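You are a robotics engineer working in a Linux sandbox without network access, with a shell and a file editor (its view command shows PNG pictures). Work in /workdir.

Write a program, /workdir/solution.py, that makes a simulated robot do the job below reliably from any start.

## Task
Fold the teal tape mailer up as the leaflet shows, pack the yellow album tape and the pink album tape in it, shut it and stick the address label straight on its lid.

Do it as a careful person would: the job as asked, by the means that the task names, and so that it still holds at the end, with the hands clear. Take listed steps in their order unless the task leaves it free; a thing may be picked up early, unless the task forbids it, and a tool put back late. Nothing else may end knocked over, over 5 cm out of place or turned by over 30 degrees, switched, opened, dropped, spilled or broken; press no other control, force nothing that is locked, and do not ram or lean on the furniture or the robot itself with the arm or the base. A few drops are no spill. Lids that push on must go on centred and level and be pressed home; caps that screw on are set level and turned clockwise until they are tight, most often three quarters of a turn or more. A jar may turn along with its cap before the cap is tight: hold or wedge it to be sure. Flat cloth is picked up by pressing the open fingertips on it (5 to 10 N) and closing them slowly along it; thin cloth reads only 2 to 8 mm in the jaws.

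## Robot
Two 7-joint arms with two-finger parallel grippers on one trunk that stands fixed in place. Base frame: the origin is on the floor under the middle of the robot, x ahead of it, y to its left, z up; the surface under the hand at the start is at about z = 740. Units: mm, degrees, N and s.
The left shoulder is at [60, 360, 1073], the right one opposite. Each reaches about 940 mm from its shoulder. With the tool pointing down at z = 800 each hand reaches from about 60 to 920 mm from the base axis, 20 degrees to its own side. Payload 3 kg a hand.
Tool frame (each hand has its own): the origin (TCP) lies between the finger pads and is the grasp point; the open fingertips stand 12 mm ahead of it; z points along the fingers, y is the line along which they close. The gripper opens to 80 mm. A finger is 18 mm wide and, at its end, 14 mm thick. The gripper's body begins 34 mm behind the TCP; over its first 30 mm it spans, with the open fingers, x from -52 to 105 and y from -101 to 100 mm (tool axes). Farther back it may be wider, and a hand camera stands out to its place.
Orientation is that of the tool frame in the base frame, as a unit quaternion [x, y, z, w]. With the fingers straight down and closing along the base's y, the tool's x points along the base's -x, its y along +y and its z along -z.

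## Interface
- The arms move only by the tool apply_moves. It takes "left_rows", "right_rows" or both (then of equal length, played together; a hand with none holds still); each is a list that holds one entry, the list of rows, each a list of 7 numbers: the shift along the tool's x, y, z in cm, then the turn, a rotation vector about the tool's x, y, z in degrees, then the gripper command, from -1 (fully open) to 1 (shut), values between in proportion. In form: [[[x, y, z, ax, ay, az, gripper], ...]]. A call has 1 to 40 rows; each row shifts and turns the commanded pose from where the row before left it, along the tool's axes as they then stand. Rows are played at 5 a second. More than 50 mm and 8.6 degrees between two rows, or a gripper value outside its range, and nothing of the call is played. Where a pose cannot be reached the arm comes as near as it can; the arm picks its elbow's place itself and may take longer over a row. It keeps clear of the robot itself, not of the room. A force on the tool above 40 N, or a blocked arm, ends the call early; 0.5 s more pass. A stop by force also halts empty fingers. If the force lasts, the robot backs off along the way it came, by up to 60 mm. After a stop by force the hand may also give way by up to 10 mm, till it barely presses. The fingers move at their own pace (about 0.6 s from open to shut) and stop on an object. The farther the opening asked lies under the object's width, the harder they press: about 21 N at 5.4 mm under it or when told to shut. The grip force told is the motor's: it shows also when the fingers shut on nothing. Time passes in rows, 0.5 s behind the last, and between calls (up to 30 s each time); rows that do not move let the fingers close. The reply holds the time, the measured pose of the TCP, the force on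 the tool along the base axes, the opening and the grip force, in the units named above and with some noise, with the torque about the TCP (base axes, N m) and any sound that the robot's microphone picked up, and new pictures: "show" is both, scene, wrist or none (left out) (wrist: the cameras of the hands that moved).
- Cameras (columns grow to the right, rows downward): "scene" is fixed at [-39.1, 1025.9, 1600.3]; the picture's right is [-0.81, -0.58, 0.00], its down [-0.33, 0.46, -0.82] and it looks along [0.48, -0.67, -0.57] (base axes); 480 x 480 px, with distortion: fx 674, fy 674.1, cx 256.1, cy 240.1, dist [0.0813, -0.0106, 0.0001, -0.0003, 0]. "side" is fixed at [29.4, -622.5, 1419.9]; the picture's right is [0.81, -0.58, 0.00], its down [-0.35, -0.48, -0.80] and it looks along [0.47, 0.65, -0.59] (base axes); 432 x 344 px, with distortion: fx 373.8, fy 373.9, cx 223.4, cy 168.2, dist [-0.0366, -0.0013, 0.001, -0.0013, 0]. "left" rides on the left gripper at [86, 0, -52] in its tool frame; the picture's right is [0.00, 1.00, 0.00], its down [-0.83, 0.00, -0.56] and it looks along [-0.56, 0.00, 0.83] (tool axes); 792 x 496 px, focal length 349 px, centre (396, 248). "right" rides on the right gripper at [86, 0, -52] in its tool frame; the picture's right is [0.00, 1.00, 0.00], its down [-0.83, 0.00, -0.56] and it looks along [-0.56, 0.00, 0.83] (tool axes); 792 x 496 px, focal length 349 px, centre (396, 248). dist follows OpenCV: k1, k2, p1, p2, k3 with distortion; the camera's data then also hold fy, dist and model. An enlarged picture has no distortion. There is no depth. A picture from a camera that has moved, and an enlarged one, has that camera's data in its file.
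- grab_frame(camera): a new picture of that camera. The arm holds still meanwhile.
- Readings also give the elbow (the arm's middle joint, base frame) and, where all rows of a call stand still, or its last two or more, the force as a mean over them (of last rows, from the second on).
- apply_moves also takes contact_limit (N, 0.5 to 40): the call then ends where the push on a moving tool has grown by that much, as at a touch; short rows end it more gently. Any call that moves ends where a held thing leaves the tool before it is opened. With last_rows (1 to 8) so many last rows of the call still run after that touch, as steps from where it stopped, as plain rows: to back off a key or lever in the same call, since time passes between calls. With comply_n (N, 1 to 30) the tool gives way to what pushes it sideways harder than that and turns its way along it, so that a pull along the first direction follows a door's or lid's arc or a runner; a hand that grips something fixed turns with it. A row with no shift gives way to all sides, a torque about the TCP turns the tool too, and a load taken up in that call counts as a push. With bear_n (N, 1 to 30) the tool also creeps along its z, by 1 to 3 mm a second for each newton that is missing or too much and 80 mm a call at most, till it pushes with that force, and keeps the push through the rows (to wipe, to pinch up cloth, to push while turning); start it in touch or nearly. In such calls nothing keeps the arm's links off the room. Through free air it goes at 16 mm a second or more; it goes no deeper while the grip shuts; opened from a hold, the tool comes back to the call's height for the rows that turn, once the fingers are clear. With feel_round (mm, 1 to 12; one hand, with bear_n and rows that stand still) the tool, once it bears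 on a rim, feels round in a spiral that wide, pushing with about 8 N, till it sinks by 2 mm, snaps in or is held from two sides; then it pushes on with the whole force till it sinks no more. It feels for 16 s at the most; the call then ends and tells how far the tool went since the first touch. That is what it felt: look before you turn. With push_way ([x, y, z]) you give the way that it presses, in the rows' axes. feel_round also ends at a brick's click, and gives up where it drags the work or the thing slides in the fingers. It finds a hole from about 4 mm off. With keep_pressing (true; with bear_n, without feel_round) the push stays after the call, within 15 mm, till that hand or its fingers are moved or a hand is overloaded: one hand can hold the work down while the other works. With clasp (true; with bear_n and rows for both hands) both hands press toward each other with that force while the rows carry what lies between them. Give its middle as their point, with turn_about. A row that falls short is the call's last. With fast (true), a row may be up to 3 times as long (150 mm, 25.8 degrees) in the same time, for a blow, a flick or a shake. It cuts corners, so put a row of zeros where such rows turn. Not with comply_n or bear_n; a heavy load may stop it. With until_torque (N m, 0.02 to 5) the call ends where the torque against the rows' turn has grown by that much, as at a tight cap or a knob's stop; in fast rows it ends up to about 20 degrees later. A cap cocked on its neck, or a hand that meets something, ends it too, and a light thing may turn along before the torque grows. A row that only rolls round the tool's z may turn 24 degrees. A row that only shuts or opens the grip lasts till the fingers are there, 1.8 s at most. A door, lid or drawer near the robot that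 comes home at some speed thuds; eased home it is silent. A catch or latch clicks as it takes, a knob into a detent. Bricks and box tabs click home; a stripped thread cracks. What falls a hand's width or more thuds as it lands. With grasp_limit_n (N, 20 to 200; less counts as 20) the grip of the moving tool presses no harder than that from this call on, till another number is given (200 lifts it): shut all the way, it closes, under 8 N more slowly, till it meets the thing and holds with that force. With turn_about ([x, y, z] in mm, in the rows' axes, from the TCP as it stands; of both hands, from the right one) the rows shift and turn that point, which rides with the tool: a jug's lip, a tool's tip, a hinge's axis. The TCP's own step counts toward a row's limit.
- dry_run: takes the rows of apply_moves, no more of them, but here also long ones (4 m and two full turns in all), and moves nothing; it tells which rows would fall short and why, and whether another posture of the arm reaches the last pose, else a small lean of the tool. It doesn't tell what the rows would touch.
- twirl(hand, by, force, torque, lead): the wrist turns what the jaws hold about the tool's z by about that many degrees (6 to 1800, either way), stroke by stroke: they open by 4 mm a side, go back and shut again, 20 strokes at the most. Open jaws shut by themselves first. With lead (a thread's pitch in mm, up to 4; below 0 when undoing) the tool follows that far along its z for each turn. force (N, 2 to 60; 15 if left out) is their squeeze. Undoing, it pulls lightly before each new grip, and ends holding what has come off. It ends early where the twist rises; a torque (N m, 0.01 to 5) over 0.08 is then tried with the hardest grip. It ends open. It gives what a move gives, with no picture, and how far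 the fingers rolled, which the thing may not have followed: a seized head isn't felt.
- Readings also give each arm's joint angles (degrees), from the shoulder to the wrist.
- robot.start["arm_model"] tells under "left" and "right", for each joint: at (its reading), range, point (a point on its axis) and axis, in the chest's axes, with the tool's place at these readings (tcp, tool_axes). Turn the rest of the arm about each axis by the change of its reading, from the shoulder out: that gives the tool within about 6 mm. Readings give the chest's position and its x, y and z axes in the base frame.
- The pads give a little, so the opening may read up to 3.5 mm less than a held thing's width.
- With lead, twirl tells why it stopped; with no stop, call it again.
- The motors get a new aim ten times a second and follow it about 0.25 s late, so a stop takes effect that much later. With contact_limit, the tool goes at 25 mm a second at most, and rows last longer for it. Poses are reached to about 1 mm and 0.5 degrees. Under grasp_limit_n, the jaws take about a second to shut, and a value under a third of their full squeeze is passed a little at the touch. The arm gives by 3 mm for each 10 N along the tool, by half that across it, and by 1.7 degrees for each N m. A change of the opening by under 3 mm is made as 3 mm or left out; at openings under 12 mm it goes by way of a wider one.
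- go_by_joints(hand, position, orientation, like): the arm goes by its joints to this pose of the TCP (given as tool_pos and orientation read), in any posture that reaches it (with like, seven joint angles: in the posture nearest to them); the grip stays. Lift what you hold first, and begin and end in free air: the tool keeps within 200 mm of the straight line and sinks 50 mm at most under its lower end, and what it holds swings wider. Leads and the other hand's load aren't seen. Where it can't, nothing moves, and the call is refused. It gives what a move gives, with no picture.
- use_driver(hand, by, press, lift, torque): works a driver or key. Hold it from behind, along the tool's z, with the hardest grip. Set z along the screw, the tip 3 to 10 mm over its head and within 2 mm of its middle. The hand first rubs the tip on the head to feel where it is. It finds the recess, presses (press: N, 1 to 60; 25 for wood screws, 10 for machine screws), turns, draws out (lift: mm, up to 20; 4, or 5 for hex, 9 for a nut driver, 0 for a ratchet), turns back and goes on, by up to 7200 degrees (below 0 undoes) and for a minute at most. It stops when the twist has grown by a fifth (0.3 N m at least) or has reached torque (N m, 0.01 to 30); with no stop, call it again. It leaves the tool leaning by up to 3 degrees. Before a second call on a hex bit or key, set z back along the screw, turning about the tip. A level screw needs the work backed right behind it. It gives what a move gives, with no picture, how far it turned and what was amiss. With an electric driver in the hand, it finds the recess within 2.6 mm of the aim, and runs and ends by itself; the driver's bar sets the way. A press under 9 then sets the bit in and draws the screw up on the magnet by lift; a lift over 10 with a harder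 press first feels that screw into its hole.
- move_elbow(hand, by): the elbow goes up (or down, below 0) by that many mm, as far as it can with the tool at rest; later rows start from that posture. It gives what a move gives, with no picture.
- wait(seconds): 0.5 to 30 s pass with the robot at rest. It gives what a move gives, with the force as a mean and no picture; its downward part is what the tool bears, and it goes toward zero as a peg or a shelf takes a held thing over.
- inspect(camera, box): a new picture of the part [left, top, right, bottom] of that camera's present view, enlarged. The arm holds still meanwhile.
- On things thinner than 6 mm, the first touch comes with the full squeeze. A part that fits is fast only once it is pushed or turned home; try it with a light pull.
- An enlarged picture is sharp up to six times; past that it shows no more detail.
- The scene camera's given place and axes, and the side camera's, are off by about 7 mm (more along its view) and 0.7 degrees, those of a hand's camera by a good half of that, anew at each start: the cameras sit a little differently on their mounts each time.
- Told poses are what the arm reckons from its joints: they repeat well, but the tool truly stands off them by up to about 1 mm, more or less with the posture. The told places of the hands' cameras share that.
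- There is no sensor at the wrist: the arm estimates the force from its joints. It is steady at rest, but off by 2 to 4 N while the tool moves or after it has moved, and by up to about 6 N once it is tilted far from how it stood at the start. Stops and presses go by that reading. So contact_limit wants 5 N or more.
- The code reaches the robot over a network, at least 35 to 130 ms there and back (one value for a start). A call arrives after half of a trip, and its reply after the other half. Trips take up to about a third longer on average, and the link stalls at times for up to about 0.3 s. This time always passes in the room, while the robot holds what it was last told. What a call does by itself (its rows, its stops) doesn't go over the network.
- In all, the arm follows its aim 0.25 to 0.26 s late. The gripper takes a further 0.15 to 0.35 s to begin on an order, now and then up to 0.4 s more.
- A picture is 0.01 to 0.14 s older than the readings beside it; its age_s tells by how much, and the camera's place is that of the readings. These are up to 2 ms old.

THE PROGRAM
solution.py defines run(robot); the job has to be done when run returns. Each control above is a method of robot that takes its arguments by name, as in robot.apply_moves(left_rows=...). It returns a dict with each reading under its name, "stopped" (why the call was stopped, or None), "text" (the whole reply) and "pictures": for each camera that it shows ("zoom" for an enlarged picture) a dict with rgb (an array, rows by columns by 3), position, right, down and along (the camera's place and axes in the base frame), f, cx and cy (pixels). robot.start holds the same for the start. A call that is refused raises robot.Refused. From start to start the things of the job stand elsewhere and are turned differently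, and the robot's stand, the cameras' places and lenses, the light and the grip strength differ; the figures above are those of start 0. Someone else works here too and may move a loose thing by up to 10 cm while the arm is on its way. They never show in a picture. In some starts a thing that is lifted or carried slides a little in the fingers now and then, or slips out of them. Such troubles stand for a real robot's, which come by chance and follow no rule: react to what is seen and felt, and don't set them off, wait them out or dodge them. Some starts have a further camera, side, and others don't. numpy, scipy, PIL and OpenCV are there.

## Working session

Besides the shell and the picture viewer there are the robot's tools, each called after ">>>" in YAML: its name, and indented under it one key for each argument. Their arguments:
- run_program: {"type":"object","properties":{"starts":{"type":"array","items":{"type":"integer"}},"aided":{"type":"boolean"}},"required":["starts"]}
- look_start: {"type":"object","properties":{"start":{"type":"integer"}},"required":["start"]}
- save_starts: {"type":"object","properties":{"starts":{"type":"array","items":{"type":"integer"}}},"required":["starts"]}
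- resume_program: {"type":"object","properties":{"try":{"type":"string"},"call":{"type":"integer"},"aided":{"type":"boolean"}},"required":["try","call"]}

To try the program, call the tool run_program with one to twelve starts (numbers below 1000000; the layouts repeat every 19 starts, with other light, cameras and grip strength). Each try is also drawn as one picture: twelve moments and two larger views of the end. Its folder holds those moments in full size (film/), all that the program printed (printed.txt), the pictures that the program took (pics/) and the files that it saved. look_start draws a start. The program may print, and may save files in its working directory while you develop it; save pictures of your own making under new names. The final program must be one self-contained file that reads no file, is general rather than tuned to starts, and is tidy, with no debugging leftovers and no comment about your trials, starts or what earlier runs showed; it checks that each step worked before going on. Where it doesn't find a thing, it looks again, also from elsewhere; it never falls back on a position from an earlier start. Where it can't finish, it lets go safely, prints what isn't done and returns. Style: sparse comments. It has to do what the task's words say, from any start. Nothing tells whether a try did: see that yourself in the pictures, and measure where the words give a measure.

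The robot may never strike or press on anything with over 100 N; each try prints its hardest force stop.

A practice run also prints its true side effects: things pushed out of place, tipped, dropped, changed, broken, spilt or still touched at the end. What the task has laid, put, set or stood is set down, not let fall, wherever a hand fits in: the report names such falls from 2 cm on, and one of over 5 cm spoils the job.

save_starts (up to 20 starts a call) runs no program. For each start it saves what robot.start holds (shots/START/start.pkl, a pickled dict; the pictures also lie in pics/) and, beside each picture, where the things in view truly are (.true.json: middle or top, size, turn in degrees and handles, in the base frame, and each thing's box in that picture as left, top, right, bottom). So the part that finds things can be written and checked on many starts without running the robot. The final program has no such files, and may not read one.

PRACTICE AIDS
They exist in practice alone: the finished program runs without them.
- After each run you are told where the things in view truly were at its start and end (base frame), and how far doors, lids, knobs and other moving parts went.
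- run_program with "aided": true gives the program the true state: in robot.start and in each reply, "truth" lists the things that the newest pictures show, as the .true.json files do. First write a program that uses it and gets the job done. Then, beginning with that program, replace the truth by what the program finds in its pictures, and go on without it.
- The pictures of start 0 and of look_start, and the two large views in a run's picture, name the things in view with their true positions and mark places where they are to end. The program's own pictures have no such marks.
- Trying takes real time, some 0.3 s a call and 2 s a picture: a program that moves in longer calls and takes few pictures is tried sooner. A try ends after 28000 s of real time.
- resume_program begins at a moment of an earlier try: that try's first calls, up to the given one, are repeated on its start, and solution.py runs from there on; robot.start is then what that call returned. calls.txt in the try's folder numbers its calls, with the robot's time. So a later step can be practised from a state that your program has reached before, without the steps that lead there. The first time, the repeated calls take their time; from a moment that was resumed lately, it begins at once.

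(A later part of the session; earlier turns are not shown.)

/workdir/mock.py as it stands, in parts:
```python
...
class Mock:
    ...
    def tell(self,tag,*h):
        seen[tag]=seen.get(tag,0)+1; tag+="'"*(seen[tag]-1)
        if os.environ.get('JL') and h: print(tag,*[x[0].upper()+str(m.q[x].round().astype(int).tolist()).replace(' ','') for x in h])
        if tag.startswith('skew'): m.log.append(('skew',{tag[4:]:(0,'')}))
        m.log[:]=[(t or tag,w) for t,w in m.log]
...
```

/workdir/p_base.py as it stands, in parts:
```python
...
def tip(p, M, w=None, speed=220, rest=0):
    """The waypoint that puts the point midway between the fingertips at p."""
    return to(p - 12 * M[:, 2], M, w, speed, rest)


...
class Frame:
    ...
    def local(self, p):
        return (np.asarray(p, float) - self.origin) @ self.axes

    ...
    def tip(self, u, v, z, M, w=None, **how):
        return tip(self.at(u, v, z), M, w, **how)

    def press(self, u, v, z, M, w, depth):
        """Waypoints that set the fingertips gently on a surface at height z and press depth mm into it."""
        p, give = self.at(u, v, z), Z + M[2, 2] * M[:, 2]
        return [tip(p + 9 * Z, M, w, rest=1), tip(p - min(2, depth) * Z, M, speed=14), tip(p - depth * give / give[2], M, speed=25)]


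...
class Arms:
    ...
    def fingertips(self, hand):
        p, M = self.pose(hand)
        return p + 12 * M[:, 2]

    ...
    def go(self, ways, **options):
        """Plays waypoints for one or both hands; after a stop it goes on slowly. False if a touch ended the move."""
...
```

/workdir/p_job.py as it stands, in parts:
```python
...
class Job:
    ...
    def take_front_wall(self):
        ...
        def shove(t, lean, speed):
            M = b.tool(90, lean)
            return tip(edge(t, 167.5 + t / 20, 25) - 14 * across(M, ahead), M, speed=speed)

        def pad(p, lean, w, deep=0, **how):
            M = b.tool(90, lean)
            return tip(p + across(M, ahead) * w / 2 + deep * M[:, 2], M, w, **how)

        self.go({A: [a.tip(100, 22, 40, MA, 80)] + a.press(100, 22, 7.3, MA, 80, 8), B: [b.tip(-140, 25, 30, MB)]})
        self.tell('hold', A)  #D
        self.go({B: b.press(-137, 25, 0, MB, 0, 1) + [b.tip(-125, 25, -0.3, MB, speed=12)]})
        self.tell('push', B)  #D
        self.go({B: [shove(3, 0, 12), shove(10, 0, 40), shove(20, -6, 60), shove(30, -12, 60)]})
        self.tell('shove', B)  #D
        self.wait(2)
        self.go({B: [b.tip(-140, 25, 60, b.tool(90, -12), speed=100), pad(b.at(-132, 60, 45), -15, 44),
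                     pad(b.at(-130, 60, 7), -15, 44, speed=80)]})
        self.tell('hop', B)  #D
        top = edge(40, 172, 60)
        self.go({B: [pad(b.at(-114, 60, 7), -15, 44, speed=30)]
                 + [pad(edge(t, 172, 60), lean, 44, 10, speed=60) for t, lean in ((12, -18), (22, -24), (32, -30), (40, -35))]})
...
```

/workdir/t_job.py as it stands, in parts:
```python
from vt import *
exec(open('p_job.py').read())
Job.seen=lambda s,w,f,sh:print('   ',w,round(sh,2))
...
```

```bash
cd /workdir; python3 - <<'E'
s=open('p_job.py').read()
old=s[s.index("        self.go({B: b.press(-137, 25, 0, MB, 0, 1)"):s.index("        self.go({B: [shove(3, 0, 12)")]
new='''        for z in (0, 1.1, 2):  # the table's edge may be in the way
            self.go({B: b.press(-138, 25, z, MB, 0, 1) + [b.tip(-125, 25, z - 0.3, MB, speed=12)]})
            self.tell('push', B)  #D
            if b.local(self.arms.fingertips(B))[0] > -133.5:
                break
'''
s=s.replace(old,new)
open('p_job.py','w').write(s)
E
grep -B6 -A4 "  ! 60" runs/083_start67/trace.txt | cut -c1-200; grep -h "^r90" runs/08[23]*/trace.txt | cut -c1-150; grep -B3 -A3 "  ! 74" runs/081_start62/trace.txt | cut -c1-200
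```

```text
l100 #53 t138 R(49,-83,123.0) F(-0,-5,0) w0.0 box(18,0,42) y1 t46 fw=62 lbe=73 lfe=-2 rbe=116 rfe=114 riw=6 row=101 rwt=9
flat #56 t145 R(-19,-195,160.9) F(0,1,-0) w0.0 L(-60,69,22.3) F(-0,0,-2) w2.9 box(0,-1,2) y0 t0 bw=60 fw=80 lbe=73 lfe=-2 rfe=81 row=53
[ck raised #56]
u97 #57 t150 R(42,-30,204.0) F(2,-1,-1) w0.0 L(-60,69,24.0) F(-1,-1,-2) w2.9 box(-1,-2,2) y0 t1 bw=92 fw=81 lbe=73 lfe=-2 lid=8
lean7 #58 t153 L(-55,69,26.0) F(-2,-0,3) w2.9 box(0,-2,4) y0 t2 bw=91 fw=92 lbe=73 lfe=-2 lid=10 llw=-6 tuck=6
square #59 t156 L(-53,69,26.7) F(-2,0,3) w2.9 box(2,-2,4) y0 t2 bw=92 fw=92 lbe=74 lfe=-2
  ! 60 stopped in row 15 (right hand): the force on the tool passed its limit at 40 N (the readin
r90 #61 t161 R(0,-123,109.5) F(2,0,-1) w36.0 box(4,-1,8) y1 t4 fw=92 lbe=80 lfe=-2 low=3 rbe=89 rfe=89 riw=3 rlw=9 row=85 rwt=3
hooked #62 t167 R(-0,-77,25.2) F(-1,2,0) w35.9 box(3,-1,4) y1 t3 bw=88 fw=91 lbe=79 lfe=-2 riw=76 row=88 rwt=78
[ck hookedright #62]
sq #63 t170 R(0,-84,24.6) F(2,1,1) w9.9 box(3,0,4) y1 t3 bw=87 lbe=79 lfe=-2 riw=120 row=90 rwt=60
r90 #61 t157 R(1,-122,109.6) F(1,-1,-0) w36.0 box(4,0,7) y1 t3 fw=92 lbe=81 low=2 rbe=89 rfe=89 riw=3 rlw=5 row=85 rwt=4
r90 #78 t210 L(-0,123,109.2) F(1,2,1) w35.8 box(0,-1,2) y0 t0 fw=89 liw=3 low=86 lwt=3 riw=99 rwt=80
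r90 #60 t154 R(1,-123,109.6) F(-2,-1,0) w36.1 box(4,2,6) y1 t3 fw=92 lbe=80 low=2 rbe=89 rfe=89 riw=4 row=84 rwt=4
r90 #77 t206 L(-0,123,110.2) F(0,1,-0) w35.9 box(1,1,2) y0 t0 fw=89 liw=3 low=87 lwt=4 riw=99 rwt=80
r90 #61 t156 R(0,-123,109.8) F(-0,-1,1) w36.3 box(3,0,7) y1 t3 fw=92 lbe=81 low=2 rbe=89 rfe=89 riw=3 rlw=4 row=85 rwt=4
r90 #78 t208 L(0,122,109.4) F(-0,1,3) w35.9 box(0,1,2) y0 t0 fw=89 liw=3 low=87 lwt=4 riw=98 rwt=81
r90 #61 t166 R(-0,-123,109.7) F(0,1,1) w35.5 box(3,1,4) y0 t2 fw=92 lbe=74 rbe=89 rfe=89 riw=3 row=86 rwt=3
r90 #79 t222 L(1,123,109.4) F(-0,2,0) w35.9 box(-1,1,2) y0 t0 fw=89 liw=3 low=87 lwt=3 riw=98 rwt=81
r90 #61 t154 R(0,-123,109.4) F(1,-1,-0) w36.3 box(2,1,4) y0 t3 fw=92 lbe=73 rbe=89 rfe=89 riw=5 rlw=-2 row=85 rwt=5
r90 #78 t207 L(0,123,109.6) F(0,1,-1) w35.6 box(0,1,3) y0 t1 fw=89 liw=3 low=87 lwt=3 riw=99 rwt=80
r90 #61 t154 R(0,-123,110.0) F(-1,-0,-1) w35.9 box(4,0,7) y1 t3 fw=92 lbe=81 low=2 rbe=89 rfe=89 riw=3 rlw=7 row=84 rwt=4
r90 #78 t206 L(0,122,110.3) F(-1,1,-1) w35.9 box(0,-1,3) y0 t1 fw=89 liw=2 low=86 lwt=3 riw=99 rwt=80
r90 #61 t154 R(0,-122,109.9) F(-0,0,0) w36.1 box(2,-2,3) y0 t2 fw=92 lbe=73 rbe=89 rfe=89 riw=3 row=88 rwt=4
r90 #78 t207 L(-0,123,109.3) F(-2,1,2) w35.9 box(1,-2,1) y0 t0 fw=89 liw=3 low=86 lwt=3 riw=99 rwt=80
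r90 #61 t155 R(-0,-122,109.9) F(1,-2,-1) w36.5 box(2,-1,4) y0 t2 fw=92 lbe=73 rbe=89 rfe=89 riw=3 row=87 rwt=3
r90 #78 t207 L(-0,122,109.5) F(-0,2,2) w35.8 box(0,-1,2) y0 t0 fw=89 liw=3 low=87 lwt=4 riw=99 rwt=80
r90 #61 t155 R(0,-122,110.1) F(1,-2,0) w35.7 box(3,0,7) y1 t3 fw=92 lbe=81 lfe=-2 low=3 rbe=89 rfe=89 riw=4 rlw=6 row=84 rwt=4
r90 #78 t208 L(-0,122,110.1) F(0,0,0) w35.7 box(0,0,2) y0 t0 fw=89 liw=3 low=87 lwt=3 riw=99 rwt=80
r90 #60 t152 L(0,123,109.8) F(0,2,1) w35.8 box(3,0,7) y-1 t3 fw=92 lbe=89 lfe=89 liw=3 llw=6 low=84 lwt=4 rbe=80 row=2
r90 #77 t204 R(0,-124,110.1) F(-2,-1,-2) w36.3 box(0,0,2) y0 t0 fw=89 liw=99 lwt=80 riw=3 row=86 rwt=3
r90 #61 t157 R(0,-123,109.2) F(1,-2,-1) w35.3 box(2,0,4) y0 t2 fw=92 lbe=75 rbe=89 rfe=89 riw=3 row=87 rwt=3
r90 #78 t210 L(0,123,109.2) F(-1,2,2) w36.0 box(0,0,2) y0 t0 fw=89 liw=3 low=86 lwt=3 riw=98 rwt=81
r90 #60 t158 R(-0,-123,109.4) F(1,-2,2) w36.4 box(4,-1,6) y1 t3 fw=92 lbe=80 low=2 rbe=89 rfe=89 riw=3 rlw=6 row=86 rwt=3
r90 #77 t211 L(0,123,109.8) F(0,2,-2) w35.8 box(0,-2,2) y0 t0 fw=89 liw=3 low=86 lwt=3 riw=100 rwt=80
r90 #61 t161 R(0,-123,109.5) F(2,0,-1) w36.0 box(4,-1,8) y1 t4 fw=92 lbe=80 lfe=-2 low=3 rbe=89 rfe=89 riw=3 rlw=9 row=85 rwt=3
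r90 #62 t157 R(-1,-123,107.7) F(-0,-2,-0) w36.0 box(2,0,4) y0 t3 fw=92 lbe=76 rbe=89 rfe=89 riw=3 row=87 rwt=3
r90 #80 t212 L(0,122,109.3) F(-2,3,-2) w35.8 box(-1,0,2) y0 t0 fw=89 liw=3 llw=-2 low=87 lwt=4
r90 #61 t154 R(-0,-123,109.8) F(-0,-2,0) w36.0 box(4,1,6) y1 t3 fw=92 lbe=83 low=2 rbe=89 rfe=89 riw=3 rlw=6 row=85 rwt=4
r90 #72 t201 L(0,123,109.4) F(-1,0,2) w35.8 box(0,-2,2) y0 t0 fw=89 liw=3 low=86 lwt=4 riw=99 rwt=80
hooked #73 t207 L(0,77,26.1) F(-2,-3,2) w35.8 box(0,-1,2) y0 t0 bw=88 liw=52 low=90 lwt=99 riw=99 rwt=80
[ck hookedleft #73]
  ! 74 stopped in row 3 (left hand): the force on the tool passed its limit at 40 N (the readings
sq #75 t211 L(0,83,24.6) F(-1,-2,11) w9.5 box(1,-2,2) y0 t0 liw=119 lwt=60 riw=99 rwt=80
sq0 #76 t212 L(0,85,24.2) F(-1,2,5) w9.0 box(0,-1,2) y0 t0 liw=114 lwt=66 riw=99 rwt=80
press #77 t218 L(-0,90,19.4) F(-5,-8,29) w14.6 box(0,3,2) y1 t0 liw=109 lwt=70 riw=99 rwt=80
```

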